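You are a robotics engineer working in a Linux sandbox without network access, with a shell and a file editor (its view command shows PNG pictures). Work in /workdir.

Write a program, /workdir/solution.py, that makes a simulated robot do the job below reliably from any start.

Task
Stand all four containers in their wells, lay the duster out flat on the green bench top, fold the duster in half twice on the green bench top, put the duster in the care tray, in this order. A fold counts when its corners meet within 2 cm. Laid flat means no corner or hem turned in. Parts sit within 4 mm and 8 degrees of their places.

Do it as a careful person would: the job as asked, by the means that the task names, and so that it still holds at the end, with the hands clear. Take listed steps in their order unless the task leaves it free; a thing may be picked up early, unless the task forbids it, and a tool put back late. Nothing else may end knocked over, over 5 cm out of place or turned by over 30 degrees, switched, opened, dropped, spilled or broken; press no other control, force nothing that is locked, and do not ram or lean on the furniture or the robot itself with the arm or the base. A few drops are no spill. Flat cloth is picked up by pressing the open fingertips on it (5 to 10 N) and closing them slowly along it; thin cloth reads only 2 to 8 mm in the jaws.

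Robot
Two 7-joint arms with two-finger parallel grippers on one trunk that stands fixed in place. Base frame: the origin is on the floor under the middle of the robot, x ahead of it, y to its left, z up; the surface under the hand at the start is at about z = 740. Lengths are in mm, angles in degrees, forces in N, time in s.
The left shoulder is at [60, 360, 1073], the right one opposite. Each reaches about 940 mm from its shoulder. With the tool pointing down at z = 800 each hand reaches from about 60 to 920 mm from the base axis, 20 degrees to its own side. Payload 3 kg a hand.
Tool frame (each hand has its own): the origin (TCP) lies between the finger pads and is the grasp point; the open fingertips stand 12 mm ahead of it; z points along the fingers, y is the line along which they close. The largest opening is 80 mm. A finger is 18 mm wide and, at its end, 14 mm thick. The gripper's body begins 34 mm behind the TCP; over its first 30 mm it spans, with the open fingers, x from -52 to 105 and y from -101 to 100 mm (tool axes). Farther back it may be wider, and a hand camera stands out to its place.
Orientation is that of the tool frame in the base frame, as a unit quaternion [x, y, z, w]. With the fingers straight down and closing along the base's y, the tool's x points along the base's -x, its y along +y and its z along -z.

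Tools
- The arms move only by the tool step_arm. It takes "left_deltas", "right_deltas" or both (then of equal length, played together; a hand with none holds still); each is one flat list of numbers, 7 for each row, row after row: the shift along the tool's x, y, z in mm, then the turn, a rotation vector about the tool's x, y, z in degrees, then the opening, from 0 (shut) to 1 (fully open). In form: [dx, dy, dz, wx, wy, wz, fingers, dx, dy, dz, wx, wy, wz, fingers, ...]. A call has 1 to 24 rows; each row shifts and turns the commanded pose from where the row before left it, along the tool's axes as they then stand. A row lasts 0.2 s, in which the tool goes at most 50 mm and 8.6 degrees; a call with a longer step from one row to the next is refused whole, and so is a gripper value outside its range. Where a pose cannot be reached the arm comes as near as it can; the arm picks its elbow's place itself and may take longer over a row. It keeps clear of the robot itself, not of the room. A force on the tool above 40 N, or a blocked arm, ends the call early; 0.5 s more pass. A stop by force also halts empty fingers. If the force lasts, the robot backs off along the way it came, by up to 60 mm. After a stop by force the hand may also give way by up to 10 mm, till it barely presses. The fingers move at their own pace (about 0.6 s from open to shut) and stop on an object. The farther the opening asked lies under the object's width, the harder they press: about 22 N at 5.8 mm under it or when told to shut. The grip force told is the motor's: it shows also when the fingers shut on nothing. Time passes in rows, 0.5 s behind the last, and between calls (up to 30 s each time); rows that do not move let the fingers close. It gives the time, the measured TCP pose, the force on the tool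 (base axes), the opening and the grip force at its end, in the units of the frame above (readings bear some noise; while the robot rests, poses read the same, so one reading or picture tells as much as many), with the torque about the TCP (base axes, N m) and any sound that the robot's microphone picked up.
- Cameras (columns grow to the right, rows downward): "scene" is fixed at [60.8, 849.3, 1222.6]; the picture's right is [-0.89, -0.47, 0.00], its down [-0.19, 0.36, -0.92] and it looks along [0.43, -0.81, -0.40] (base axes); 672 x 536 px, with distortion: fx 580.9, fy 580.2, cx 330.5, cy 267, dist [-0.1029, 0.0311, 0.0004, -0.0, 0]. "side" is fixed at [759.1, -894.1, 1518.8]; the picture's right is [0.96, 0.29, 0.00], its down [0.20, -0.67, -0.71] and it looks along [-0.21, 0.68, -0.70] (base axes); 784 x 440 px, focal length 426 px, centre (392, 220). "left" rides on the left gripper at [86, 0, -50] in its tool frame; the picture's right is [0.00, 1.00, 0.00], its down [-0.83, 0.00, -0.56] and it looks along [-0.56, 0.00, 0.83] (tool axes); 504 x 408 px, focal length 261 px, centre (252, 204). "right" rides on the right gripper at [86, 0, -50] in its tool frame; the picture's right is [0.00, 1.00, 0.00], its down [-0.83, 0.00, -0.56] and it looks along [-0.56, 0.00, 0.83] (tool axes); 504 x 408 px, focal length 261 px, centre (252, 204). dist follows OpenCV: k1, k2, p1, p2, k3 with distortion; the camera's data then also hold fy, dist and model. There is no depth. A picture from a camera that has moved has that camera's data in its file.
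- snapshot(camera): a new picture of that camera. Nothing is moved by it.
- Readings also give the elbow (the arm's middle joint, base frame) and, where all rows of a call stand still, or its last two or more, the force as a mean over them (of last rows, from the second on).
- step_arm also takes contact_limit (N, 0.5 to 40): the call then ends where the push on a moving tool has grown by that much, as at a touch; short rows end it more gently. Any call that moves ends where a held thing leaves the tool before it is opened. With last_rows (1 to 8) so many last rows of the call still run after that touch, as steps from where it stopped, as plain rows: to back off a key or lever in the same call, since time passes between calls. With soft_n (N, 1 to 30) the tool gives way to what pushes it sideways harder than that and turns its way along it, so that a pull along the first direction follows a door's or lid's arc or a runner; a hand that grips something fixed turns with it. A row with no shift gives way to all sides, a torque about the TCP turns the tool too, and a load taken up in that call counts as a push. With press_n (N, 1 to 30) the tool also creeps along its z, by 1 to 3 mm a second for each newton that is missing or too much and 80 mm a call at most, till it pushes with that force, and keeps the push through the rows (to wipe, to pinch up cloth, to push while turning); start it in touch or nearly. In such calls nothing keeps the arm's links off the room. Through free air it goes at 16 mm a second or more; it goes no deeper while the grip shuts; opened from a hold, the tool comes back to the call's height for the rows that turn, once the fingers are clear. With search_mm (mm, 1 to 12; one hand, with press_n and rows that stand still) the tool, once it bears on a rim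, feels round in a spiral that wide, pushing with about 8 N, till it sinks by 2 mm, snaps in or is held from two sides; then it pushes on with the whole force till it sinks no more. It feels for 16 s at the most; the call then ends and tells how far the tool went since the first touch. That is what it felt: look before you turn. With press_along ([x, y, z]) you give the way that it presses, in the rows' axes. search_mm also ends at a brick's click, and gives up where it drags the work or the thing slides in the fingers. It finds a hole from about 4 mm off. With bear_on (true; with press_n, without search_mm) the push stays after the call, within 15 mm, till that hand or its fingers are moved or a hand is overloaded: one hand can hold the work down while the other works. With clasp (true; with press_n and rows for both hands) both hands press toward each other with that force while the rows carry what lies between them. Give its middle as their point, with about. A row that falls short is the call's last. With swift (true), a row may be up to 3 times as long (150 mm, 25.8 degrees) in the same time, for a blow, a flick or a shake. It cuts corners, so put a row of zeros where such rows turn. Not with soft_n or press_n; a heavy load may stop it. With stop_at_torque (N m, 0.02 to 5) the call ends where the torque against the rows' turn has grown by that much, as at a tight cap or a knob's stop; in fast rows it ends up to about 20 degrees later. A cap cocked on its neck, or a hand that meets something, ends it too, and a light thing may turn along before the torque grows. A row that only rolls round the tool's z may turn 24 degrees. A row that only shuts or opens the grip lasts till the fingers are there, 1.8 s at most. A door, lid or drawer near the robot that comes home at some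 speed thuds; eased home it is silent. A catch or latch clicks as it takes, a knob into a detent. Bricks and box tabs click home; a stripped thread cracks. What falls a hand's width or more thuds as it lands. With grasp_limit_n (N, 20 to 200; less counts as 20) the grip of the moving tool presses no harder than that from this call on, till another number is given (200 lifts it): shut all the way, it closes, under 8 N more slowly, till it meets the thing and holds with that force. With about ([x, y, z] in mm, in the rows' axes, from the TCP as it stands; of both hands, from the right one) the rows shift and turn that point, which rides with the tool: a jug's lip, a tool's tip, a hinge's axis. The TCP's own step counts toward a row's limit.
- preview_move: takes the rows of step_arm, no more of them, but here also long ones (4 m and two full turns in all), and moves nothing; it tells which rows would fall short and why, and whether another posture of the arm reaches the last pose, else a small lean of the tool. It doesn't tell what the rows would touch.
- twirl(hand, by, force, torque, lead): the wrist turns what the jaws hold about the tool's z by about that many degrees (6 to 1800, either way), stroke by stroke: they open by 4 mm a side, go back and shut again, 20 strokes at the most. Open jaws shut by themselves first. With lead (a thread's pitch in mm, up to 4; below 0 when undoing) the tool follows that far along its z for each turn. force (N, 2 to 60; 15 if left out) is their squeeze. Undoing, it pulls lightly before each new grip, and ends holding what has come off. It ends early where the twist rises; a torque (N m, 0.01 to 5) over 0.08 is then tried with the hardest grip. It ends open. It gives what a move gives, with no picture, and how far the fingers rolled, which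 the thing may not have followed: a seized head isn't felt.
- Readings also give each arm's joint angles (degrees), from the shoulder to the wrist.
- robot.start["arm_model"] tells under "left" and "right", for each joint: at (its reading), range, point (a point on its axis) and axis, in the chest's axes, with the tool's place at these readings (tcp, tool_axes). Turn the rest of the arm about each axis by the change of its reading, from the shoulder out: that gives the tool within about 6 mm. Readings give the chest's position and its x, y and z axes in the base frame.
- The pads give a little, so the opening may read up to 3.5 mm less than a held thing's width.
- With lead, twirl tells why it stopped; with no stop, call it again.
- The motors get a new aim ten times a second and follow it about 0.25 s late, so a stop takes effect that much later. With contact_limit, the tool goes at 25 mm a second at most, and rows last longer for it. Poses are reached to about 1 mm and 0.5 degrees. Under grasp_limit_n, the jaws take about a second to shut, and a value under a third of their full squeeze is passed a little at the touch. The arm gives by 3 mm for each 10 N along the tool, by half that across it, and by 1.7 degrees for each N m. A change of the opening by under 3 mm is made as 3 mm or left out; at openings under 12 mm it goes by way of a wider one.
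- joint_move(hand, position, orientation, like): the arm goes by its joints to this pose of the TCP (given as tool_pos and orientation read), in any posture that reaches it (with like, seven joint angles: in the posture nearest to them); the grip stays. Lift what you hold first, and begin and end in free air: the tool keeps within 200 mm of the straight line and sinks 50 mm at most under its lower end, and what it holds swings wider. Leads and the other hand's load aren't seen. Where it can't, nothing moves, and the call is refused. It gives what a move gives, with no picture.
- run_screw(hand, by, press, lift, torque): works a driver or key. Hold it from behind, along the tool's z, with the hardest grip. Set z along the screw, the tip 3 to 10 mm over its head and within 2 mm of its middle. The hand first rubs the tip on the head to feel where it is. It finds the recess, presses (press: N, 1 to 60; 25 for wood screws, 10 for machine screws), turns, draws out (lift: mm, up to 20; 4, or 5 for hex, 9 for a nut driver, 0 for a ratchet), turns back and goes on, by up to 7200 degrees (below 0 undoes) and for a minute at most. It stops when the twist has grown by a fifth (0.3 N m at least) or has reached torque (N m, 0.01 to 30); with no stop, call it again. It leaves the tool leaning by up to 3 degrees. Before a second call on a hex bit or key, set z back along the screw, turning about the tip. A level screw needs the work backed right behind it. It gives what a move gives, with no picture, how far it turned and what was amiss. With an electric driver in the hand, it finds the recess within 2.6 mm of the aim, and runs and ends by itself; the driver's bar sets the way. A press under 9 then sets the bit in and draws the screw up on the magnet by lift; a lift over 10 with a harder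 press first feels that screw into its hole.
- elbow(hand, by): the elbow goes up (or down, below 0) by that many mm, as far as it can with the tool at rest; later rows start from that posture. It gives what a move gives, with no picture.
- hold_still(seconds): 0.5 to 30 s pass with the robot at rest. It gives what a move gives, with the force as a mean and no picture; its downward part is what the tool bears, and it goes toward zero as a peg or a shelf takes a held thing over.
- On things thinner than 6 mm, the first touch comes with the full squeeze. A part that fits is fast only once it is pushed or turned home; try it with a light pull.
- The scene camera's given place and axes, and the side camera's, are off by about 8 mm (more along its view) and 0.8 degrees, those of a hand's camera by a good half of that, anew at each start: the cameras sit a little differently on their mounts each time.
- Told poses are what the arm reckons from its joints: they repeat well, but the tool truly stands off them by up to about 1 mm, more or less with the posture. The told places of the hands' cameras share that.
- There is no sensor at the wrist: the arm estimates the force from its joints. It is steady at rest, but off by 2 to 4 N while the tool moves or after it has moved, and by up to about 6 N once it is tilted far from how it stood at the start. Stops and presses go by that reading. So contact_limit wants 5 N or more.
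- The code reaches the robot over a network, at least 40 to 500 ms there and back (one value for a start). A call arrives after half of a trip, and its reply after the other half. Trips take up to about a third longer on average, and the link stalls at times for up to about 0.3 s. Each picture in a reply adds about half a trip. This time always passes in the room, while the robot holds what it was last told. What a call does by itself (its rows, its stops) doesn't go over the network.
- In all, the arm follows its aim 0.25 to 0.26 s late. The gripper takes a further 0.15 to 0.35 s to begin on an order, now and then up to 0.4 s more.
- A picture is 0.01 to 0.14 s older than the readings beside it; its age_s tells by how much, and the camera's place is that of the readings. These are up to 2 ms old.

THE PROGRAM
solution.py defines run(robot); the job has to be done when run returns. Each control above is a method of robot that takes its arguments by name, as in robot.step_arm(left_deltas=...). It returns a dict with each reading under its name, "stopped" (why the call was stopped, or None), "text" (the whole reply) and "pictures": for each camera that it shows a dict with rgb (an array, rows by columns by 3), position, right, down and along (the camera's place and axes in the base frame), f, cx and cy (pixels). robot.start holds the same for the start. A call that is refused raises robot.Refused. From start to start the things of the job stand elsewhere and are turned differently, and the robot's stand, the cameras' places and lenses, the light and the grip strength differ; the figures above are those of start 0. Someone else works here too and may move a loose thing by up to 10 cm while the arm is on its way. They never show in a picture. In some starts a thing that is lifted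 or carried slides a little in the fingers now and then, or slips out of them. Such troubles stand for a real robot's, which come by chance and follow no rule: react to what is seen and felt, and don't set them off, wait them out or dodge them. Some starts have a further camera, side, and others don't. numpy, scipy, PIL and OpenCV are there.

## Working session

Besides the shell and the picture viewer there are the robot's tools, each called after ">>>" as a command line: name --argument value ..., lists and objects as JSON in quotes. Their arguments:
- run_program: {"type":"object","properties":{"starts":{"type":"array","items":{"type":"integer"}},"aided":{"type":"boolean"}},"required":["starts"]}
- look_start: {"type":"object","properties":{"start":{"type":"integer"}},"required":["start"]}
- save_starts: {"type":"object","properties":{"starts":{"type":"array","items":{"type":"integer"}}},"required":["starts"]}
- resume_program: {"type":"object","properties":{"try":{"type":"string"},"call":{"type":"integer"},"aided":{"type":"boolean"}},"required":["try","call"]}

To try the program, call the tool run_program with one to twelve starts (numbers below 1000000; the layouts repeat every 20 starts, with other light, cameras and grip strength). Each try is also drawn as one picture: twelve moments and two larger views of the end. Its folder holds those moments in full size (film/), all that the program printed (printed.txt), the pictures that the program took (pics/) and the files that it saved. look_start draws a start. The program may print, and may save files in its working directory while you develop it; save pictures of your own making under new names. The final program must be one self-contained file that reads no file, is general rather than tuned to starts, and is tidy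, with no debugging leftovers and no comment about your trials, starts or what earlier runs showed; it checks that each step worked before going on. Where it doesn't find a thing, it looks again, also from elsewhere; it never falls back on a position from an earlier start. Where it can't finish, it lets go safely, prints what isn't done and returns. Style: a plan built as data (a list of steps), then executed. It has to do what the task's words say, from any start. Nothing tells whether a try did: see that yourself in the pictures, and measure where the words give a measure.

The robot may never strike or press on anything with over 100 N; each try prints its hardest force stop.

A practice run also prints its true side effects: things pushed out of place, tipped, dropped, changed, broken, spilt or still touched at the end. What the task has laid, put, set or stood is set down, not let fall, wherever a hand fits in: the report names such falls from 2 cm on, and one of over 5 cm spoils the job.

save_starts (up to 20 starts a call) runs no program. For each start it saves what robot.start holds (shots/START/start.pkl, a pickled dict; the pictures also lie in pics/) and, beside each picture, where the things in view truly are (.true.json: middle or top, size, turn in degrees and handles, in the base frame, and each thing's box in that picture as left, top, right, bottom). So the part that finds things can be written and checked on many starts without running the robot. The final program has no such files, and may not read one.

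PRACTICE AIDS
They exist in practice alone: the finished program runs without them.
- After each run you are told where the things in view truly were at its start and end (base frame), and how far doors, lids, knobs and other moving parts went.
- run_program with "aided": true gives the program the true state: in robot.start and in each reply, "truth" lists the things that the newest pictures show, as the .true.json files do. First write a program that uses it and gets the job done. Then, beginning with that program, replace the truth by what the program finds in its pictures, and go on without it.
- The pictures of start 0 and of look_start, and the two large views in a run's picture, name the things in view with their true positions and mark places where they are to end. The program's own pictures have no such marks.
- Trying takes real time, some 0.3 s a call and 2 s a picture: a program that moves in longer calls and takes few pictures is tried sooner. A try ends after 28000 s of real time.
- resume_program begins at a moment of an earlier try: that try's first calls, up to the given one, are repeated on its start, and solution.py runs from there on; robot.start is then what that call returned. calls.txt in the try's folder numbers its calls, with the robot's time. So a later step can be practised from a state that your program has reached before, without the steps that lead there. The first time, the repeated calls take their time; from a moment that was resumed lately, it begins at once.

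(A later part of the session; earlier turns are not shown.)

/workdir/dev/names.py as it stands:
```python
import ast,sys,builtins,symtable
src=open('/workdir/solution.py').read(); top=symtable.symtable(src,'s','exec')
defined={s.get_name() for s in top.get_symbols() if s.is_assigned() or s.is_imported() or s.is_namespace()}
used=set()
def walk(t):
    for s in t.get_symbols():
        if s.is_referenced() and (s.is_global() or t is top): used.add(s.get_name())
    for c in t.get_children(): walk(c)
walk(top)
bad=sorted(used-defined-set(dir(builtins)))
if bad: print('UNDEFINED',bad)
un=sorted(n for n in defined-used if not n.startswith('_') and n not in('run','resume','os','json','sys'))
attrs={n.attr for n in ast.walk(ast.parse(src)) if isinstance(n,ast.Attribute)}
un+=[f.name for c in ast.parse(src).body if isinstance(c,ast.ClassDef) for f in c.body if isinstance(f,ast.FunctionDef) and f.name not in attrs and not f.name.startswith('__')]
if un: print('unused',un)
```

View /workdir/dev/v.png

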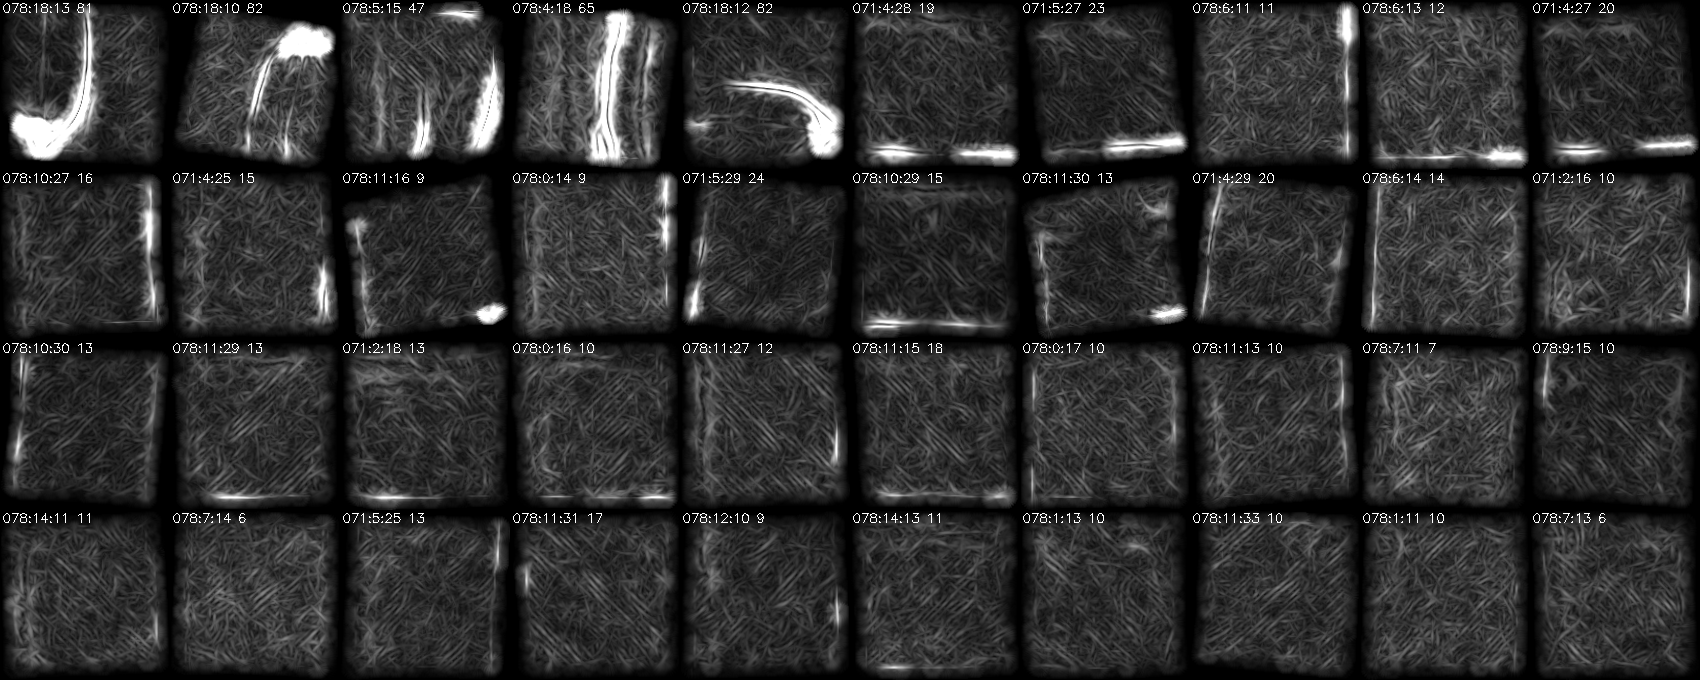

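```bash
cd /workdir; ls; ls dev src runs | head -150; wc -l src/*; cat dev/build.sh
```

```text
__pycache__
dev
pics
runs
shots
solution.py
src
start0
dev:
__pycache__
build.sh
data.py
ex.py
folds.py
geo.py
grid.py
k2.py
kin.py
l.txt
lib.py
m.py
m_left_0.png
m_right_0.png
m_scene_0.png
m_scene_9.png
mark.py
mont.py
moved.py
names.py
pick.py
proto.py
seq.py
smooth.py
src_071
src_074
src_078
sub.py
summ.py
t1.py
t2.py
t3.py
t4.py
tail.py
v.png
v2.png
wax.py
x1.py
x_dry.py

runs:
002_start0
003_start0
004_start0
005_start0
006_start0
007_start0
008_start0
009_start0
010_start15
010_start17
010_start3
010_start7
011_start0
011_start1
011_start10
011_start11
011_start2
011_start3
011_start4
011_start5
011_start6
011_start7
011_start8
011_start9
012_start4
013_start4
014_start4
015_start4
016_start4
017_start4
018_start4
019_start4
020_start4
021_start4
022_start4
023_start4
024_start4
025_start4
026_start4
027_start4
028_start4
029_start4
030_start4
031_start4
032_start4
033_start4
034_start4
035_start4
036_start4
037_start4
038_start4
039_start4
040_start4
041_start4
042_start4
043_start4
044_start4
045_start4
046_start4
047_start4
048_start4
049_start4
050_start4
051_start4
052_start4
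053_start4
054_start4
055_start4
056_start4
057_start4
058_start4
059_start4
060_start4
061_start1
061_start10
061_start11
061_start13
061_start18
061_start2
061_start6
061_start8
062_start11
062_start3
063_start0
063_start1
063_start10
063_start13
063_start15
063_start18
063_start2
063_start4
063_start6
063_start8
064_start3
065_start3
066_start0
066_start1
066_start10
066_start11
066_start13
066_start18
066_start19
066_start2
066_start4
066_start5
066_start6
066_start8
067_start5
  149 src/a_head.py
  112 src/b_view.py
  225 src/c_things.py
  166 src/d_cloth.py
  166 src/e_arms.py
  166 src/f_bench.py
  280 src/g_containers.py
  444 src/h_duster.py
   41 src/i_plan.py
 1749 total
#!/bin/bash
# build.sh [final | extra dev code]
cd /workdir; cat src/[a-z]_*.py > solution.py
if [ "$1" != final ]; then cat dev/tail.py >> solution.py; echo "$1" >> solution.py; fi
python3 -m py_compile solution.py && wc -l solution.py
python3 dev/names.py; python3 -c "import solution" && rm -f log.txt
```

```bash
cd /workdir; cat src/a_head.py src/b_view.py src/c_things.py
```

```text
"""Stand the containers in their wells, then flatten the duster, fold it twice and lay it in the tray.

Lengths are in mm and angles in degrees, in the base frame unless a name says otherwise.
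"""
from collections import Counter
from contextlib import suppress
from dataclasses import dataclass, replace
from functools import partial
from itertools import permutations, product
from typing import Callable

import cv2
import numpy as np
from scipy.ndimage import gaussian_filter1d, map_coordinates, minimum_filter1d
from scipy.optimize import least_squares, minimize
from scipy.spatial.transform import Rotation

HANDS = ("left", "right")
SIDE = {"left": 1, "right": -1}
OTHER = {"left": "right", "right": "left"}
SHOULDER = {hand: np.array([60.0, 360.0 * SIDE[hand], 1073.0]) for hand in HANDS}
CAMERA_ON_TOOL = np.array([86.0, 0.0, -50.0])
FINGERTIP = 12.0
FULL_OPENING = 80.0
WRIST = 228.0                                   # from the TCP back to the wrist
WRIST_REACH = 795.0
YAW_MIDDLE = {"left": -65, "right": 55}         # each hand can turn about 160 degrees either way from here
PARKED_JOINTS = (0, -35, -15, 150, -10, 62, -70)
ELBOW_AHEAD_JOINTS = (-45, 32, 76, 153, -65, 30, 0)
FINGER_ROW = 272                                # below this row the fingers stand in a hand camera's picture
BODY = np.array([[-52.0, -101.0, -150.0], [105.0, 101.0, -34.0]])      # a box round the gripper's body, in tool axes
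HULL = np.array([*product(*BODY.T), *product((-60, 60), (-60, 60), [-WRIST - 50])])     # its corners, and the wrist's
UP = np.array([0.0, 0.0, 1.0])

BENCH_Z = 740.0
TRAVEL_Z = BENCH_Z + 150                        # the empty fingers clear everything on the bench
CARRY_Z = BENCH_Z + 122                         # so does a container's foot
HOVER = 110.0
FOOT = 28.0                                     # so much of a held container shows below the fingers
SURVEY_VIEWS = ((150, 1160, 0), (40, 1000, 0), (190, 1000, 90), (60, 1160, 125), (300, 1160, -75), (40, 1000, -75))
CLOTH_SIDE = 316.0
PINCH_OPENING = 64.0
HANGING_Z = 1350.0
HANGS_FROM_CORNER = 335.0                       # the duster hangs this long only from a single corner
SCOOP_TILT = 20.0
STRIP_OVERHANG = 17.0
PACKET_OVERHANG = 20.0

# The tray in its own frame: x runs from the open bed to the block with the wells.
TRAY_HALF = np.array([150.0, 120.0])
TRAY_CORNERS = TRAY_HALF * [[1, 1], [1, -1], [-1, -1], [-1, 1]]
TRAY_TOP = BENCH_Z + 28
TRAY_FLOOR = BENCH_Z + 8
TRAY_BED = np.array([-31.0, 0.0])
TRAY_BED_HALF = 110.0


@dataclass(frozen=True)
class Container:
    name: str
    parts: tuple        # (bottom height, top height, bottom radius, top radius, colour), from the foot up
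    colour: str         # the colour that gives it away
    grip_height: float
    lying_grip: tuple   # to stand it up: the hand's pitch, and the grip's distance from its foot and height over the bench
    well: tuple         # x, y and radius of its well in the tray's frame
    lettering: float = None     # the height of its white lettering, where nothing else tells its top from its foot

    @property
    def radius(self):
        return max(part[2] for part in self.parts)

    @property
    def height(self):
        return self.parts[-1][1]

    def slice(self, low, high):
        """The piece of it between these heights."""
        return replace(self, parts=tuple((max(part[0], low), min(part[1], high), *part[2:])
                                         for part in self.parts if part[0] < high and part[1] > low))


CONTAINERS = (
    Container("wax stick", ((0, 62, 12, 12, "green"),), "green", 42, (-46, 55, 19), (115, -90.3, 13.2), 39),
    Container("grease tub", ((0, 50, 15, 15, "red"), (50, 60, 15, 15, "grey")), "red", 42, (-49, 51, 22.5), (115, -37.6, 16.2)),
    Container("polish pot", ((0, 21, 22.5, 22.5, "grey"), (21, 53, 23, 23, "blue")), "blue", 38, (-55, 42, 29), (115, 24.5, 24.2)),
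    Container("oil bottle", ((0, 23, 16.5, 16.5, "yellow"), (23, 50, 16.5, 16.5, "grey"), (50, 60, 16.5, 16.5, "yellow"),
                             (60, 72, 16.5, 8, "yellow"), (72, 85, 8.3, 8.3, "red"), (85, 100, 3, 2, "red")),
              "red", 84, (-48, 56, 22), (115, 86.9, 17.7)),
)


class Setback(Exception):
    """A step did not go as it should and is to be tried again."""


class Unfolded(Setback):
    """The duster has lost its shape and has to be laid flat anew."""


# ---------------------------------------------------------------- geometry

def norm(v):
    return np.linalg.norm(v, axis=-1)


def unit(v):
    return v / np.maximum(norm(v), 1e-9)[..., None]


def heading(v):
    return np.degrees(np.arctan2(v[1], v[0]))


def towards(angle):
    return np.array([np.cos(np.radians(angle)), np.sin(np.radians(angle))])


def across(v):
    return np.stack([-v[..., 1], v[..., 0]], -1)


def wrap(angle, middle=0.0, period=360.0):
    return (angle - middle + period / 2) % period - period / 2 + middle


def at(xy, z):
    xy = np.asarray(xy, float)[..., :2]
    return np.concatenate([xy, np.broadcast_to(np.asarray(z, float), xy.shape[:-1])[..., None]], -1)


def turn(axis, angle):
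    return Rotation.from_euler(axis, angle, degrees=True)


def attitude(yaw=0.0, pitch=0.0):
    """Fingers down; at yaw 0 the camera is on the robot's side; pitch swings the fingers away from the camera."""
    return turn("z", yaw) * turn("y", 180 - pitch)


def fit_line(points):
    """A point on the line through most of the points, its direction, and which points lie on it."""
    ends = np.random.default_rng(0).integers(len(points), size=(60, 2))
    ends = ends[ends[:, 0] != ends[:, 1]]
    normals = across(unit(points[ends[:, 0]] - points[ends[:, 1]]))
    near = abs(np.einsum("kpi,ki->kp", points[None] - points[ends[:, :1]], normals)) < 1.5
    on_line = near[near.sum(1).argmax()]
    middle = points[on_line].mean(0)
    return middle, np.linalg.svd(points[on_line] - middle, full_matrices=False)[2][0], on_line


# ---------------------------------------------------------------- pictures

class View:
    """A hand camera's picture, its pose corrected for how the camera sits on its mount, and its colours."""

    def __init__(self, picture, mount, bench_tint=None):
        self.rgb = np.asarray(picture["rgb"], np.float32)
        self.focal = picture["f"]
        self.centre = np.array([picture["cx"], picture["cy"]])
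        self.told_place = np.array(picture["position"], float)
        self.told_axes = np.array([picture["right"], picture["down"], picture["along"]], float).T
        self.seat(mount)
        self.sort_colours(bench_tint)

    def seat(self, mount):
        self.place = self.told_place + self.told_axes @ mount[:3]
        self.axes = self.told_axes @ Rotation.from_rotvec(mount[3:], degrees=True).as_matrix()

    def sort_colours(self, tint):
        """Colours are judged against the bench's own, which takes out exposure and cast."""
        logs = np.log(cv2.GaussianBlur(self.rgb, (0, 0), 0.8) + 6)
        chroma = logs[..., ::2] - logs[..., 1:2]
        sample = chroma[::3, ::3].reshape(-1, 2)
        if tint is None:
            tint = np.median(sample[sample[:, 0] < np.percentile(sample[:, 0], 15)], 0)
        for _ in range(3):
            alike = norm(sample - tint) < 0.06
            if alike.mean() > 0.05:
                tint = np.median(sample[alike], 0)
        self.tint = tint
        u, v = np.moveaxis(chroma - tint, -1, 0)
        bench = np.hypot(u, v) < 0.07
        yellow = (v < -0.11) & (u > 0.02) & (u < 0.25 - 0.25 * v)
        red = (u > 0.5) & (v > -0.25 * u)
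        self.masks = {
            "bench": bench, "yellow": yellow, "red": red,
            "wood": (u > 0.24) & (v < 0.03) & ~yellow & ~red,
            "blue": (v > 0.24) & (u < 0.12),
            "green": (u < -0.1) & (v < -0.06),
            "grey": (np.hypot(u - 0.13, v - 0.09) < 0.12) & ~bench,
        }

    def project(self, points):
        local = (np.asarray(points, float) - self.place) @ self.axes
        return self.centre + self.focal * local[..., :2] / np.maximum(local[..., 2:], 1e-3)

    def rays(self, pixels):
        return at((np.asarray(pixels, float) - self.centre) / self.focal, 1.0) @ self.axes.T

    def on_plane(self, pixels, z):
        rays = self.rays(pixels)
        return (self.place + rays * (z - self.place[2]) / np.minimum(rays[..., 2:], -1e-3))[..., :2]

    def shows(self, pixels, margin=3):
        height, width = self.rgb.shape[:2]
        return (abs(pixels[..., 0] - width / 2) < width / 2 - margin) & (abs(pixels[..., 1] - height / 2) < height / 2 - margin)

    @staticmethod
    def sample(image, pixels):
        where = [pixels[..., 1] - 0.5, pixels[..., 0] - 0.5]
        if image.ndim == 2:
            return map_coordinates(image.astype(np.float32), where, order=1, mode="nearest")
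        return np.stack([map_coordinates(image[..., k], where, order=1, mode="nearest") for k in range(3)], -1)

    def find_edges(self, pixels, outward, reach, inside=None, outside=None):
        """Slide each pixel along its normal to the strongest edge; gives the new pixels and the edges' strength.

        With masks given, only edges count that have those colours on their inner and outer side.
        """
        steps = np.arange(-reach - 3, reach + 3.01, 0.5)
        probes = pixels[:, None] + outward[:, None] * steps[:, None]
        slope = norm(gaussian_filter1d(self.sample(self.rgb, probes), 1.6, axis=1, order=1)) * 2
        score = slope[:, 6:-6].copy()
        if inside is not None:
            score *= self.sample(inside, probes[:, :-12]) > 0.5
        if outside is not None:
            score *= self.sample(outside, probes[:, 12:]) > 0.5
        rows, best = np.arange(len(pixels)), score.argmax(1) + 6
        low, peak, high = (slope[rows, best + k] for k in (-1, 0, 1))
        shift = steps[best] + 0.25 * (low - high) / np.minimum(low - 2 * peak + high, -1e-6)
        found = pixels + outward * shift[:, None]
        valid = (peak >= np.maximum(low, high)) & self.shows(found)
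        return found, score.max(1) * valid


def bench_pixels(view):
    """The bench top's points in this picture."""
    mask = cv2.morphologyEx(view.masks["bench"].astype(np.uint8), cv2.MORPH_OPEN, np.ones((5, 5), np.uint8))
    count, labels, stats, _ = cv2.connectedComponentsWithStats(mask)
    rows, columns = np.nonzero(np.isin(labels, [k for k in range(1, count) if stats[k, 4] > 4000]))
    return view.on_plane(np.stack([columns, rows], -1) + 0.5, BENCH_Z)


def bench_edge(view, outward, position):
    """Two pixels far apart on the bench's edge that faces outward, sought near position; None if too little shows."""
    outward = np.array(outward, float)
    line = at(abs(outward) * position + np.outer(np.arange(-1100, 1100, 4), across(outward)), BENCH_Z)
    pixels = view.project(line)
    normals = across(unit(view.project(line + at(across(outward), 0)) - pixels))
    normals *= np.sign(np.sum(normals * (view.project(line + at(outward, 0)) - pixels), -1))[:, None]
    seen = view.shows(pixels)
    if seen.sum() < 20 or (view.place - line[0])[:2] @ outward > 0:
        return None
    found, strength = view.find_edges(pixels[seen], normals[seen], 18, view.masks["bench"], ~view.masks["bench"])
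    found = found[strength > 4]
    if len(found) < 20:
        return None
    middle, direction, on_line = fit_line(found)
    span = np.percentile((found[on_line] - middle) @ direction, [5, 95])
    return middle + np.outer(span, direction) if on_line.sum() >= 20 and np.ptp(span) > 90 else None


# ---------------------------------------------------------------- finding the tray and the containers

def snap_to_edges(view, outline, start, sigma, reaches, find_edges):
    """Adjust a model's values until its outline(values) -> (points, outward points) lies on the picture's edges.

    Gives the values, the outline's pixels, and which of these lie on an edge.
    """
    values = np.array(start, float)
    for reach in reaches:
        points, outer = outline(values)
        pixels = view.project(points)
        normals = unit(view.project(outer) - pixels)
        found, strength = find_edges(pixels, normals, reach)
        used = view.shows(pixels) & (strength > 3)

        def gaps(trial):
            return np.sum((view.project(outline(trial, values)[0]) - found) * normals, -1)

        fit = least_squares(lambda trial: np.r_[gaps(trial)[used] / 0.5, (trial - start) / sigma], values, loss="cauchy", x_scale=sigma)
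        on_edge, values = used & (abs(gaps(fit.x)) < 1), fit.x
    return values, pixels, on_edge


@dataclass
class Tray:
    middle: np.ndarray
    angle: float
    lift: float = 0.0       # how much higher than it is the tray seems in the picture it was fitted to

    def spot(self, local):
        local = np.asarray(local, float)
        return self.middle + local[..., :1] * towards(self.angle) + local[..., 1:2] * towards(self.angle + 90)

    def local(self, xy):
        offset = np.asarray(xy, float)[..., :2] - self.middle
        return np.stack([offset @ towards(self.angle), offset @ towards(self.angle + 90)], -1)

    def distance(self, xy):
        return norm(np.maximum(abs(self.local(xy)) - TRAY_HALF, 0))


def rough_tray(view, area, angles):
    """The best match of the tray's shape with the wood seen inside area = (x0, y0, x1, y1)."""
    pitch = 3.0
    xs, ys = np.arange(area[0], area[2], pitch), np.arange(area[1], area[3], pitch)
    pixels = view.project(at(np.stack(np.meshgrid(xs, ys, indexing="ij"), -1), TRAY_TOP - 6))
    wood, bench = (view.sample(view.masks[name], pixels) * view.shows(pixels) for name in ("wood", "bench"))
    offsets = np.stack(np.meshgrid(*[np.arange(-70, 71) * pitch] * 2, indexing="ij"), -1)
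    best = (-np.inf, None)
    for angle in angles:
        gap = Tray(np.zeros(2), angle).distance(offsets)
        inner, band = (gap == 0).astype(np.float32), ((gap > 0) & (gap < 20)).astype(np.float32)
        score = cv2.filter2D(wood - bench, -1, inner - band, borderType=cv2.BORDER_CONSTANT) / (inner + band).sum()
        i, j = np.unravel_index(score.argmax(), score.shape)
        if score[i, j] > best[0]:
            best = (score[i, j], Tray(np.array([xs[i], ys[j]]), angle))
    return best[1] if best[0] > 0.3 else None


def fit_tray(view, guess, free_wells):
    """The tray's pose from its silhouette and the rims of its empty wells, and how much of those was seen."""
    eye = guess.local(view.place)
    ring = np.stack([towards(a) for a in range(0, 360, 8)])
    local = [np.array(well[:2]) + well[2] * ring for well in free_wells]
    outward, heights = [ring] * len(local), [np.full(len(ring), TRAY_TOP)] * len(local)
    for normal in np.array([[1, 0], [-1, 0], [0, 1], [0, -1]]):
        side = (normal + np.outer(np.linspace(-0.9, 0.9, 25), across(normal))) * TRAY_HALF
        local.append(side)
        outward.append(np.tile(normal, (len(side), 1)))
        heights.append(np.full(len(side), BENCH_Z if (eye - side[0]) @ normal > 0 else TRAY_TOP))
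    local, outward, heights = map(np.concatenate, (local, outward, heights))

    def outline(values, _=None):
        tray = Tray(values[:2], values[2])
        return at(tray.spot(local), heights + values[3]), at(tray.spot(local + outward), heights + values[3])

    def find_edges(pixels, normals, reach):
        rims, wood = len(free_wells) * len(ring), view.masks["wood"]
        return map(np.concatenate, zip(view.find_edges(pixels[:rims], normals[:rims], reach),
                                       view.find_edges(pixels[rims:], normals[rims:], reach, wood, ~wood)))

    start, sigma = np.r_[guess.middle, guess.angle, 0], np.array([10, 10, 3, ((view.place[2] - TRAY_TOP) / 240) ** 2])
    values, pixels, on_edge = snap_to_edges(view, outline, start, sigma, (10, 6, 3, 2), find_edges)
    bare = cv2.dilate((view.masks["wood"] | view.masks["bench"]).astype(np.uint8), np.ones((5, 5), np.uint8))
    unhidden = view.shows(pixels) & (view.sample(bare, pixels) > 0.5)
    return Tray(values[:2], values[2], values[3]), on_edge.sum() / max(unhidden.sum(), 50)


def fit_mount(views, front, end, tray):
    """How a camera sits on its mount, from how its views disagree about the bench's edges and the tray.

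    Gives the mount and where this camera then sees the front edge and the left end.
    """
    edges, trays = [], []
    for view in views:
        for axis, outward, position in ((0, (-1, 0), front), (1, (0, 1), end)):
            pixels = bench_edge(view, outward, position)
            if pixels is not None:
                edges.append((view, axis, pixels))
        if view.shows(view.project(at(tray.spot(TRAY_CORNERS * 0.6), TRAY_TOP))).all():
            seen, share = fit_tray(view, tray, [container.well for container in CONTAINERS])
            if share > 0.6:
                trays.append((view, view.project(at(seen.spot(TRAY_CORNERS), TRAY_TOP + seen.lift))))
    if sum(axis == 0 for _, axis, _ in edges) < 4:
        raise Setback("the bench's front edge was not seen often enough")
    start = np.r_[np.zeros(6), front, end, tray.middle, tray.angle]

    def misfit(values):
        for view in views:
            view.seat(values[:6])
        errors = [view.on_plane(pixels, BENCH_Z)[:, axis] - values[6 + axis] for view, axis, pixels in edges]
        errors += [(view.on_plane(pixels, TRAY_TOP) - Tray(values[8:10], values[10]).spot(TRAY_CORNERS)).ravel() / 1.5
                   for view, pixels in trays]
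        return np.r_[np.concatenate(errors) / 0.6, (values - start) / [4, 4, 5, 0.5, 0.5, 0.5, 30, 30, 30, 30, 10]]

    values = least_squares(misfit, start, loss="soft_l1", f_scale=2).x
    return values[:6], values[6], values[7]


def rings(foot, axis, heights, radii, count=36):
    """Circles about a container's axis, and the outward direction at each of their points."""
    first = unit(np.cross(axis, [0.6, 0.64, 0.48]))
    angles = np.linspace(0, 2 * np.pi, count, endpoint=False)[:, None]
    spokes = np.cos(angles) * first + np.sin(angles) * np.cross(axis, first)
    return foot + np.asarray(heights, float)[:, None, None] * axis + np.asarray(radii, float)[:, None, None] * spokes, spokes


def surface(container, foot, axis):
    return np.vstack([rings(foot, axis, np.linspace(*part[:2], 4), np.linspace(*part[2:4], 4), 16)[0].reshape(-1, 3)
                      for part in container.parts])


def colour_match(view, container, foot, axis):
    """How well the picture's colours agree with the container in this pose: 1 at best, about 0 on bare bench."""
    parts = sorted(container.parts, key=lambda part: part[0] * np.sign((view.place - foot) @ axis))
    hulls = [view.project(rings(foot, axis, part[:2], part[2:4], 16)[0].reshape(-1, 3)) for part in parts]
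    low, high = (np.clip(bound, 0, view.rgb.shape[1::-1]).astype(int)
                 for bound in (np.min(hulls, (0, 1)) - 5, np.max(hulls, (0, 1)) + 6))
    if (high - low).min() < 8:
        return 0.0
    drawing = np.zeros((high - low)[::-1], np.uint8)
    for number, hull in enumerate(hulls, 1):
        cv2.fillConvexPoly(drawing, cv2.convexHull(((hull - low - 0.5) * 8).astype(np.int32)), number, shift=3)
    window = np.s_[low[1]:high[1], low[0]:high[0]]
    hits = sum(view.masks[part[4]][window][drawing == number].sum() for number, part in enumerate(parts, 1))
    fringe = (cv2.dilate(drawing, np.ones((7, 7), np.uint8)) > 0) & (drawing == 0)
    spill = view.masks[container.colour][window][fringe].sum()
    return (hits - spill) / max(cv2.contourArea(cv2.convexHull(np.concatenate(hulls).astype(np.float32))), (drawing > 0).sum(), 1)


def fit_container(view, container, pose, start, sigma, up_to=np.inf):
    """Fit the values of pose(values) -> (foot, axis): by colours first, then by the silhouette of its round body."""
    start, sigma, shape = np.array(start, float), np.array(sigma, float), container.slice(0, up_to)
    simplex = np.vstack([start, start + np.diag(sigma / 2)])
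    rough = minimize(lambda values: -colour_match(view, shape, *pose(values)), start, method="Nelder-Mead",
                     options={"initial_simplex": simplex, "xatol": 0.5, "fatol": 0.01, "maxfev": 90})
    if -rough.fun < 0.4:
        return rough.x, -rough.fun
    top = max(part[1] for part in shape.parts if part[3] > container.radius - 1)
    heights = np.linspace(0, top, 16)

    def outline(values, seen_at=None):
        foot, axis = pose(values if seen_at is None else seen_at)
        points, spokes = rings(foot, axis, heights, [container.radius] * len(heights), 72)
        facing = np.sum((view.place - points[0]) * spokes, -1) > 0
        keep = np.zeros(points.shape[:2], bool)
        keep[:, facing != np.roll(facing, 1)] = True
        keep[0, facing] = True
        keep[-1, ~facing] = top == container.height
        points, spokes = rings(*pose(values), heights, [container.radius] * len(heights), 72)
        return points[keep], (points + spokes)[keep]

    return snap_to_edges(view, outline, rough.x, sigma, (3, 2), view.find_edges)[0], -rough.fun


@dataclass
class Sighting:
    foot: np.ndarray
    axis: np.ndarray
    match: float

    @property
    def stands(self):
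        return self.axis[2] > 0.9


def is_reversed(view, container, seen):
    """Whether the lettering shows at the wrong end."""
    def contrast(height):
        points, spokes = rings(seen.foot, seen.axis, height + np.arange(-3, 4), [container.radius] * 7)
        facing = np.sum(unit(view.place - points) * spokes, -1) > 0.5
        return view.sample(view.rgb, view.project(points[facing])).min(-1).std()

    return container.lettering is not None and contrast(container.lettering) < contrast(container.height - container.lettering)


def find_container(view, container, floor=BENCH_Z):
    """Where the container stands or lies on the bench in this picture, if it is there."""
    count, _, stats, middles = cv2.connectedComponentsWithStats(view.masks[container.colour].astype(np.uint8))
    blobs = [k for k in np.argsort(-stats[:, 4]) if k and stats[k, 4] >= 12][:4]
    marked = max((part for part in container.parts if part[4] == container.colour), key=lambda part: part[2])
    level = (marked[0] + marked[1]) / 2

    def standing(values):
        return at(values, floor), UP

    def lying(values):
        axis = at(towards(values[2]), 0)
        return at(values, floor + container.radius) - level * axis, axis

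    sightings = []
    for pixel in middles[blobs] + 0.5:
        values, match = fit_container(view, container, standing, view.on_plane(pixel, floor + level), [8, 8])
        sightings.append(Sighting(*standing(values), match))
        if match < 0.85:
            xy = view.on_plane(pixel, floor + container.radius)
            angle = max(range(0, 360, 20), key=lambda a: colour_match(view, container, *lying([*xy, a])))
            values, match = fit_container(view, container, lying, [*xy, angle], [8, 8, 20])
            sightings.append(Sighting(*lying(values), match - 0.08))
    best = max(sightings, key=lambda sighting: sighting.match, default=None)
    if best and not best.stands and is_reversed(view, container, best):
        best = Sighting(best.foot + best.axis * container.height, -best.axis, best.match)
    return best if best and best.match > 0.5 else None
```

```bash
cd /workdir; cat src/d_cloth.py src/e_arms.py
```

```text
# ---------------------------------------------------------------- finding the duster

@dataclass
class Box:
    """A rectangle-like outline; its corners run anticlockwise from the one behind and to the right of its heading."""
    corners: np.ndarray
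    stray: float            # how far the outline strays from the four straight sides
    blunt: float            # how far the outline stays from the corners

    @property
    def middle(self):
        return self.corners.mean(0)

    @property
    def angle(self):
        a, b, c, d = self.corners
        return heading(b + c - a - d - across(c + d - a - b))

    @property
    def lengths(self):
        return norm(self.corners[[1, 2]] - self.corners[[0, 3]])

    @property
    def widths(self):
        return norm(self.corners[[3, 2]] - self.corners[[0, 1]])

    def measures(self, length, width, slack):
        return abs(self.lengths - length).max() < slack and abs(self.widths - width).max() < slack


class Cloth:
    """The duster's outline on the bench, anticlockwise in steps of 2 mm."""

    def __init__(self, view, z=BENCH_Z + 2):
        mask = cv2.morphologyEx(view.masks["yellow"].astype(np.uint8), cv2.MORPH_OPEN, np.ones((3, 3), np.uint8))
        contours = cv2.findContours(mask, cv2.RETR_EXTERNAL, cv2.CHAIN_APPROX_NONE)[0]
        contour = max(contours, key=cv2.contourArea, default=None)
        if contour is None or cv2.contourArea(contour) < 1500:
            raise Setback("the duster is not in sight")
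        pixels = gaussian_filter1d(contour[:, 0] + 0.5, 1.0, axis=0, mode="wrap")
        self.whole = view.shows(pixels, 4).all() and pixels[:, 1].max() < FINGER_ROW
        normals = unit(across(np.roll(pixels, -2, 0) - np.roll(pixels, 2, 0)))
        found, strength = view.find_edges(pixels, normals, 2)
        pixels = gaussian_filter1d(np.where(strength[:, None] > 4, found, pixels), 1.0, axis=0, mode="wrap")
        points = view.on_plane(np.vstack([pixels, pixels[:1]]), z)
        run = np.r_[0, np.cumsum(norm(np.diff(points, axis=0)))]
        self.outline = np.stack([np.interp(np.arange(0, run[-1], 2), run, points[:, k]) for k in (0, 1)], -1)
        moments = cv2.moments(self.outline.astype(np.float32))
        self.area = moments["m00"]
        self.middle = np.array([moments["m10"], moments["m01"]]) / self.area
        if cv2.contourArea(self.outline.astype(np.float32), True) < 0:
            self.outline = self.outline[::-1]

    def depth(self, points):
        """How far inside the outline the points lie."""
        corner = self.outline.min(0) - 2
        drawing = np.zeros(np.ptp(self.outline, axis=0).astype(int)[::-1] + 5, np.uint8)
        cv2.fillPoly(drawing, [np.round(self.outline - corner).astype(np.int32)], 1)
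        return View.sample(cv2.distanceTransform(drawing, cv2.DIST_L2, 5), points - corner + 0.5) - 0.5

    def farthest(self, scores):
        return self.outline[np.argmax(scores)]

    def pinches(self, wish, ridge, within):
        """The pinch (spot, ridge) nearest to wish that has cloth under both fingertips, in a list; empty if there is none."""
        spots = wish + np.stack(np.meshgrid(*[np.arange(-within, within + 1, 2)] * 2), -1).reshape(-1, 2)
        finger = across(ridge) * (PINCH_OPENING / 2 + 2)
        spots = spots[self.depth(np.stack([spots - finger, spots, spots + finger])).min(0) >= 5]
        return [(spot, ridge) for spot in spots[np.argsort(norm(spots - wish))[:1]]]

    def tip_pinches(self, tip):
        """Pinches near this tip of the outline, the nearest first."""
        inward = heading(self.outline[norm(self.outline - tip) < 60].mean(0) - tip)
        pinches = [(norm(pinch[0] - tip) + abs(skew) / 8, pinch) for skew in (0, 25, -25, 45, -45, 70, -70, 90)
                   for pinch in self.pinches(tip + towards(inward) * 20, towards(inward + skew), 50)]
        return [pinch for _, pinch in sorted(pinches, key=lambda item: item[0])]

    def angles(self, arm):
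        """The inner angle at each point of the outline, between the points so many mm before and after it."""
        before, after = (np.roll(self.outline, k * arm // 2, 0) - self.outline for k in (1, -1))
        return (heading(before.T) - heading(after.T)) % 360

    def corners(self):
        sharpness = self.angles(16) + self.angles(40)
        return np.nonzero((sharpness < 250) & (sharpness == minimum_filter1d(sharpness, 31, mode="wrap")))[0]

    def skew(self):
        """How far the outline is from a square corner at each of its points."""
        return abs(self.angles(24) - 90) / 2 + abs(self.angles(60) - 90) / 2

    def straight_run(self, start, way):
        """The points from this one on, anticlockwise (way 1) or clockwise (-1), for as long as the outline runs straight."""
        arc = np.roll(self.outline, -start, 0)[np.arange(min(200, len(self.outline) // 2)) * way]
        for count in range(len(arc), 10, -1):
            chord, last = arc[count - 1] - arc[0], unit(arc[count - 1] - arc[count - 9])
            if abs((arc[:count] - arc[0]) @ across(unit(chord))).max() < 2 + norm(chord) / 28 and last @ unit(chord) > 0.9:
                break
        return arc[:count]

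    def hems(self):
        """Straight hems as pairs of ends, the best first: whole ones between square corners, then long stretches from one."""
        skew, hems = self.skew(), []
        square = [corner for corner in self.corners() if skew[corner] < 25]
        for first, second in permutations(square, 2):
            arc = np.roll(self.outline, -first, 0)[:(second - first) % len(self.outline) + 1]
            chord = arc[-1] - arc[0]
            bow = abs((arc - arc[0]) @ across(unit(chord))).max()
            if -22 < norm(chord) - CLOTH_SIDE < 12 and bow < 18:
                hems.append((abs(norm(chord) - CLOTH_SIDE + 3) + bow + max(skew[first], skew[second]), arc[0], arc[-1]))
        for corner, way in product(square, (1, -1)):
            arc = self.straight_run(corner, way)
            length = norm(arc[-1] - arc[0])
            if 215 < length < CLOTH_SIDE + 12 and skew[corner] < 18:
                hems.append((30 + skew[corner] + abs(CLOTH_SIDE - length) / 3, arc[0], arc[-1]))
        return [hem[1:] for hem in sorted(hems, key=lambda hem: hem[0]) if hem[0] < min(hem[0] for hem in hems) + 12]

    def box(self, near_angle):
        """The four straight sides that fit the outline, headed as nearly along near_angle as they allow."""
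        rough = cv2.boxPoints(cv2.minAreaRect(self.outline.astype(np.float32))).astype(float)
        angle = wrap(heading(rough[1] - rough[0]), near_angle, 90)
        normals = np.stack([towards(angle + 90 * k) for k in (-1, 0, 1, 2)])
        gaps = (rough @ normals.T).max(0) - self.outline @ normals.T
        lines, stray = [], 0.0
        for side in range(4):
            points = self.outline[(gaps.argmin(1) == side) & (gaps[:, side - 1] > 15) & (gaps[:, side - 3] > 15)]
            if len(points) < 5:
                return Box(rough, np.inf, np.inf)
            middle = points.mean(0)
            normal = np.linalg.svd(points - middle, full_matrices=False)[2][1]
            lines.append(np.r_[normal, middle @ normal])
            stray = max(stray, abs((points - middle) @ normal).max())
        pairs = [np.array([lines[side - 1], lines[side]]) for side in range(4)]
        corners = np.array([np.linalg.lstsq(pair[:, :2], pair[:, 2], rcond=None)[0] for pair in pairs])
        return Box(corners, stray, max(norm(self.outline - corner).min() for corner in corners))

    def lies_flat(self):
        box = self.box(0)
        return box.measures(CLOTH_SIDE - 2, CLOTH_SIDE - 2, 10) and box.stray < 9 and box.blunt < 8



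def carve(views, middle, half, pitch):
    """The points of a grid that lie within the duster's silhouette in every one of these pictures."""
    points = middle + np.stack(np.meshgrid(*[np.arange(-extent, extent + 1, pitch) for extent in half]), -1).reshape(-1, 3)
    for view in views:
        mask = cv2.morphologyEx(view.masks["yellow"].astype(np.uint8), cv2.MORPH_OPEN, np.ones((2, 2), np.uint8))
        count, labels, stats, _ = cv2.connectedComponentsWithStats(mask)
        largest = max(range(1, count), key=lambda k: stats[k, 4], default=-1)
        silhouette = cv2.dilate((labels == largest).astype(np.uint8), np.ones((3, 3), np.uint8))
        points = points[view.shows(view.project(points))]
        columns, rows = view.project(points).astype(int).T
        points = points[silhouette[rows, columns] > 0]
    if len(points) < 100:
        raise Setback("the hanging duster is not in sight")
    return points


def lowest(points):
    bottom = points[points[:, 2].argmin()]
    return points[(points[:, 2] < bottom[2] + 3) & (norm(points - bottom) < 20)].mean(0)


def layer(points, z):
    gaps = abs(points[:, 2] - z)
    return points[gaps < gaps.min() + 3]

# ---------------------------------------------------------------- moving the arms

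@dataclass
class Pose:
    """Where a hand is to go; what is left out stays as it is."""
    place: np.ndarray = None
    attitude: Rotation = None
    opening: float = None

    def shifted(self, shift):
        return Pose(self.place + shift, self.attitude, self.opening)


def reaches(hand, pose):
    return norm(pose.place - pose.attitude.apply([0, 0, WRIST]) - SHOULDER[hand]) < WRIST_REACH


def leaning(hand, pose):
    """The pose with the fingers leant away from the shoulder as far as it takes to reach it."""
    axis = at(-across(unit((pose.place - SHOULDER[hand])[:2])), 0)
    for angle in range(0, 32, 2):
        leant = Pose(pose.place, Rotation.from_rotvec(axis * angle, degrees=True) * pose.attitude, pose.opening)
        if reaches(hand, leant):
            break
    return leant


def yaw_of(hand, rotation):
    return wrap(heading(rotation.apply([0, 1, 0])) - 90, YAW_MIDDLE[hand])


def between(hand, start, end, share):
    """A pose part of the way; the hand turns the way round that its wrist allows."""
    yaws = [yaw_of(hand, pose.attitude) for pose in (start, end)]
    first, last = (turn("z", -yaw) * pose.attitude for yaw, pose in zip(yaws, (start, end)))
    lean = first * Rotation.from_rotvec((first.inv() * last).as_rotvec() * share)
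    return Pose(start.place + (end.place - start.place) * share, turn("z", np.interp(share, (0, 1), yaws)) * lean, end.opening)


class Arms:
    def __init__(self, robot):
        self.robot = robot
        self.reading = dict(robot.start)
        self.opening = {hand: FULL_OPENING for hand in HANDS}
        self.wall = np.inf

    def pose(self, hand):
        return Pose(np.array(self.reading[hand + "_tool_pos"], float),
                    Rotation.from_quat(self.reading[hand + "_orientation"]), self.opening[hand])

    def place(self, hand):
        return self.pose(hand).place

    def width(self, hand):
        return self.reading[hand + "_grip_width"]

    def holds(self, hand):
        return self.opening[hand] == 0 and self.width(hand) > 0.6

    def call(self, tool, **arguments):
        reply = getattr(self.robot, tool)(**arguments)
        self.reading.update(reply)
        return reply

    def play(self, tracks, **options):
        """Run whole poses, one for each row and hand; gives the reason if the robot stopped early."""
        rows = {}
        for hand, track in tracks.items():
            rows[hand] = [[*a.attitude.inv().apply(b.place - a.place),
                           *(a.attitude.inv() * b.attitude).as_rotvec(degrees=True), b.opening / FULL_OPENING]
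                          for a, b in zip([self.pose(hand)] + track, track)]
        for first in range(0, len(track), 24):
            deltas = {hand + "_deltas": np.ravel(rows[hand][first:first + 24]).tolist() for hand in rows}
            stopped = self.call("step_arm", **deltas, **options)["stopped"]
            self.opening.update({hand: tracks[hand][:first + 24][-1].opening for hand in tracks})
            if stopped:
                return stopped
        return None

    def off_wall(self, pose):
        """The pose drawn back as far as it takes to clear the wall, and higher up what is mounted on it."""
        room = np.interp(pose.place[2], (TRAVEL_Z, TRAVEL_Z + 150), (4, 30))
        return pose.shifted([min(self.wall - room - pose.place[0] - pose.attitude.apply(HULL)[:, 0].max(), 0), 0, 0])

    def tracks(self, ways, step, rest):
        """Cut the hands' ways into rows; the ways' legs are run together."""
        tracks = {hand: [self.pose(hand)] for hand in ways}
        for leg in zip(*ways.values()):
            ends, rows = {}, 0
            for hand, wish in zip(ways, leg):
                start = tracks[hand][-1]
                ends[hand] = Pose(*(old if new is None else new for old, new in zip(vars(start).values(), vars(wish).values())))
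                tenth = between(hand, start, ends[hand], 0.1)
                rows = max(rows, norm(ends[hand].place - start.place) / step, ends[hand].opening != start.opening,
                           np.degrees((start.attitude.inv() * tenth.attitude).magnitude()) * 10 / 7.8)
            shares = np.linspace(0, 1, int(np.ceil(rows - 1e-6)) + 1)[1:]
            for hand in ways:
                start = tracks[hand][-1]
                tracks[hand] += [self.off_wall(between(hand, start, ends[hand], share)) for share in shares]
        return {hand: (track[1:] or track) + track[-1:] * rest for hand, track in tracks.items()}

    def move(self, ways, step=45, rest=0, slack=8):
        """Move along the ways, hand -> poses, by so many mm a row, and make sure that the hands got there."""
        tracks = self.tracks(ways, step, rest)
        stopped = self.play(tracks)
        if stopped:
            raise Setback(stopped)
        for hand, track in tracks.items():
            if norm(self.place(hand) - track[-1].place) > slack:
                raise Setback(f"the {hand} hand fell short of {track[-1].place.round()}")

    def go(self, hand, *poses, **options):
        self.move({hand: poses}, **options)

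    def rise(self, hands, by, step=30):
        self.move({hand: [Pose(self.place(hand) + UP * by)] for hand in hands}, step, slack=np.inf)

    def arch(self, hand, goal, height=TRAVEL_Z):
        """A way up clear of everything on the bench, across with room to turn, and down to the goal."""
        def raised(place, room=-np.inf):
            return np.array([min(place[0], self.wall - room), place[1], max(place[2], height)])

        return [Pose(raised(self.place(hand))), Pose(raised(self.place(hand), 160)),
                replace(goal, place=raised(goal.place, 160)), Pose(raised(goal.place)), goal]

    def travel(self, goals, height=TRAVEL_Z, rest=0):
        for hand in goals:
            if self.opening[hand] > 0 and abs(self.swing(hand)) > 45:
                self.park(hand)
        self.move({hand: self.arch(hand, goal, height) for hand, goal in goals.items()}, rest=rest)

    def swing(self, hand):
        """The roll of the upper arm; as it grows, the elbow gets into the other arm's way."""
        return self.reading[hand + "_joint angles"][2]

    def park(self, hand):
        """Take the empty hand aside, and give its arm a plain posture again."""
        goal = Pose(np.array([400.0, SIDE[hand] * 520, 1060]), attitude(-SIDE[hand] * 60), FULL_OPENING)
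        if norm(self.place(hand) - goal.place) > 20:
            self.move({hand: self.arch(hand, goal)}, slack=np.inf)
        if abs(self.swing(hand) - PARKED_JOINTS[2]) > 18:
            if not self.change_posture(hand, goal, PARKED_JOINTS):
                self.call("elbow", hand=hand, by=200)

    def change_posture(self, hand, goal, joints):
        """Go to the goal through free air, in the posture nearest to these joint angles; tells whether that can be done."""
        try:
            self.call("joint_move", hand=hand, position=goal.place.tolist(), orientation=goal.attitude.as_quat().tolist(), like=list(joints))
        except self.robot.Refused:
            return False
        return True

    def touch(self, hand, shift, force=6):
        """Move by shift at most, gently, and tell whether the hand met something."""
        return bool(self.play(self.tracks({hand: [Pose(self.place(hand) + shift)]}, 5, 0), contact_limit=force))

    def shut_pressing(self, hands, force):
        """Press the open fingertips on what is under them and shut them slowly along it."""
        for _ in range(3):
            openings = {hand: np.interp(range(16), (7, 13), (min(self.opening[hand], self.width(hand)), 0)) for hand in hands}
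            tracks = {hand: [replace(self.pose(hand), opening=opening) for opening in openings[hand]] for hand in hands}
            if not self.play(tracks, press_n=force):
                return
            self.opening.update({hand: self.width(hand) for hand in hands})
```

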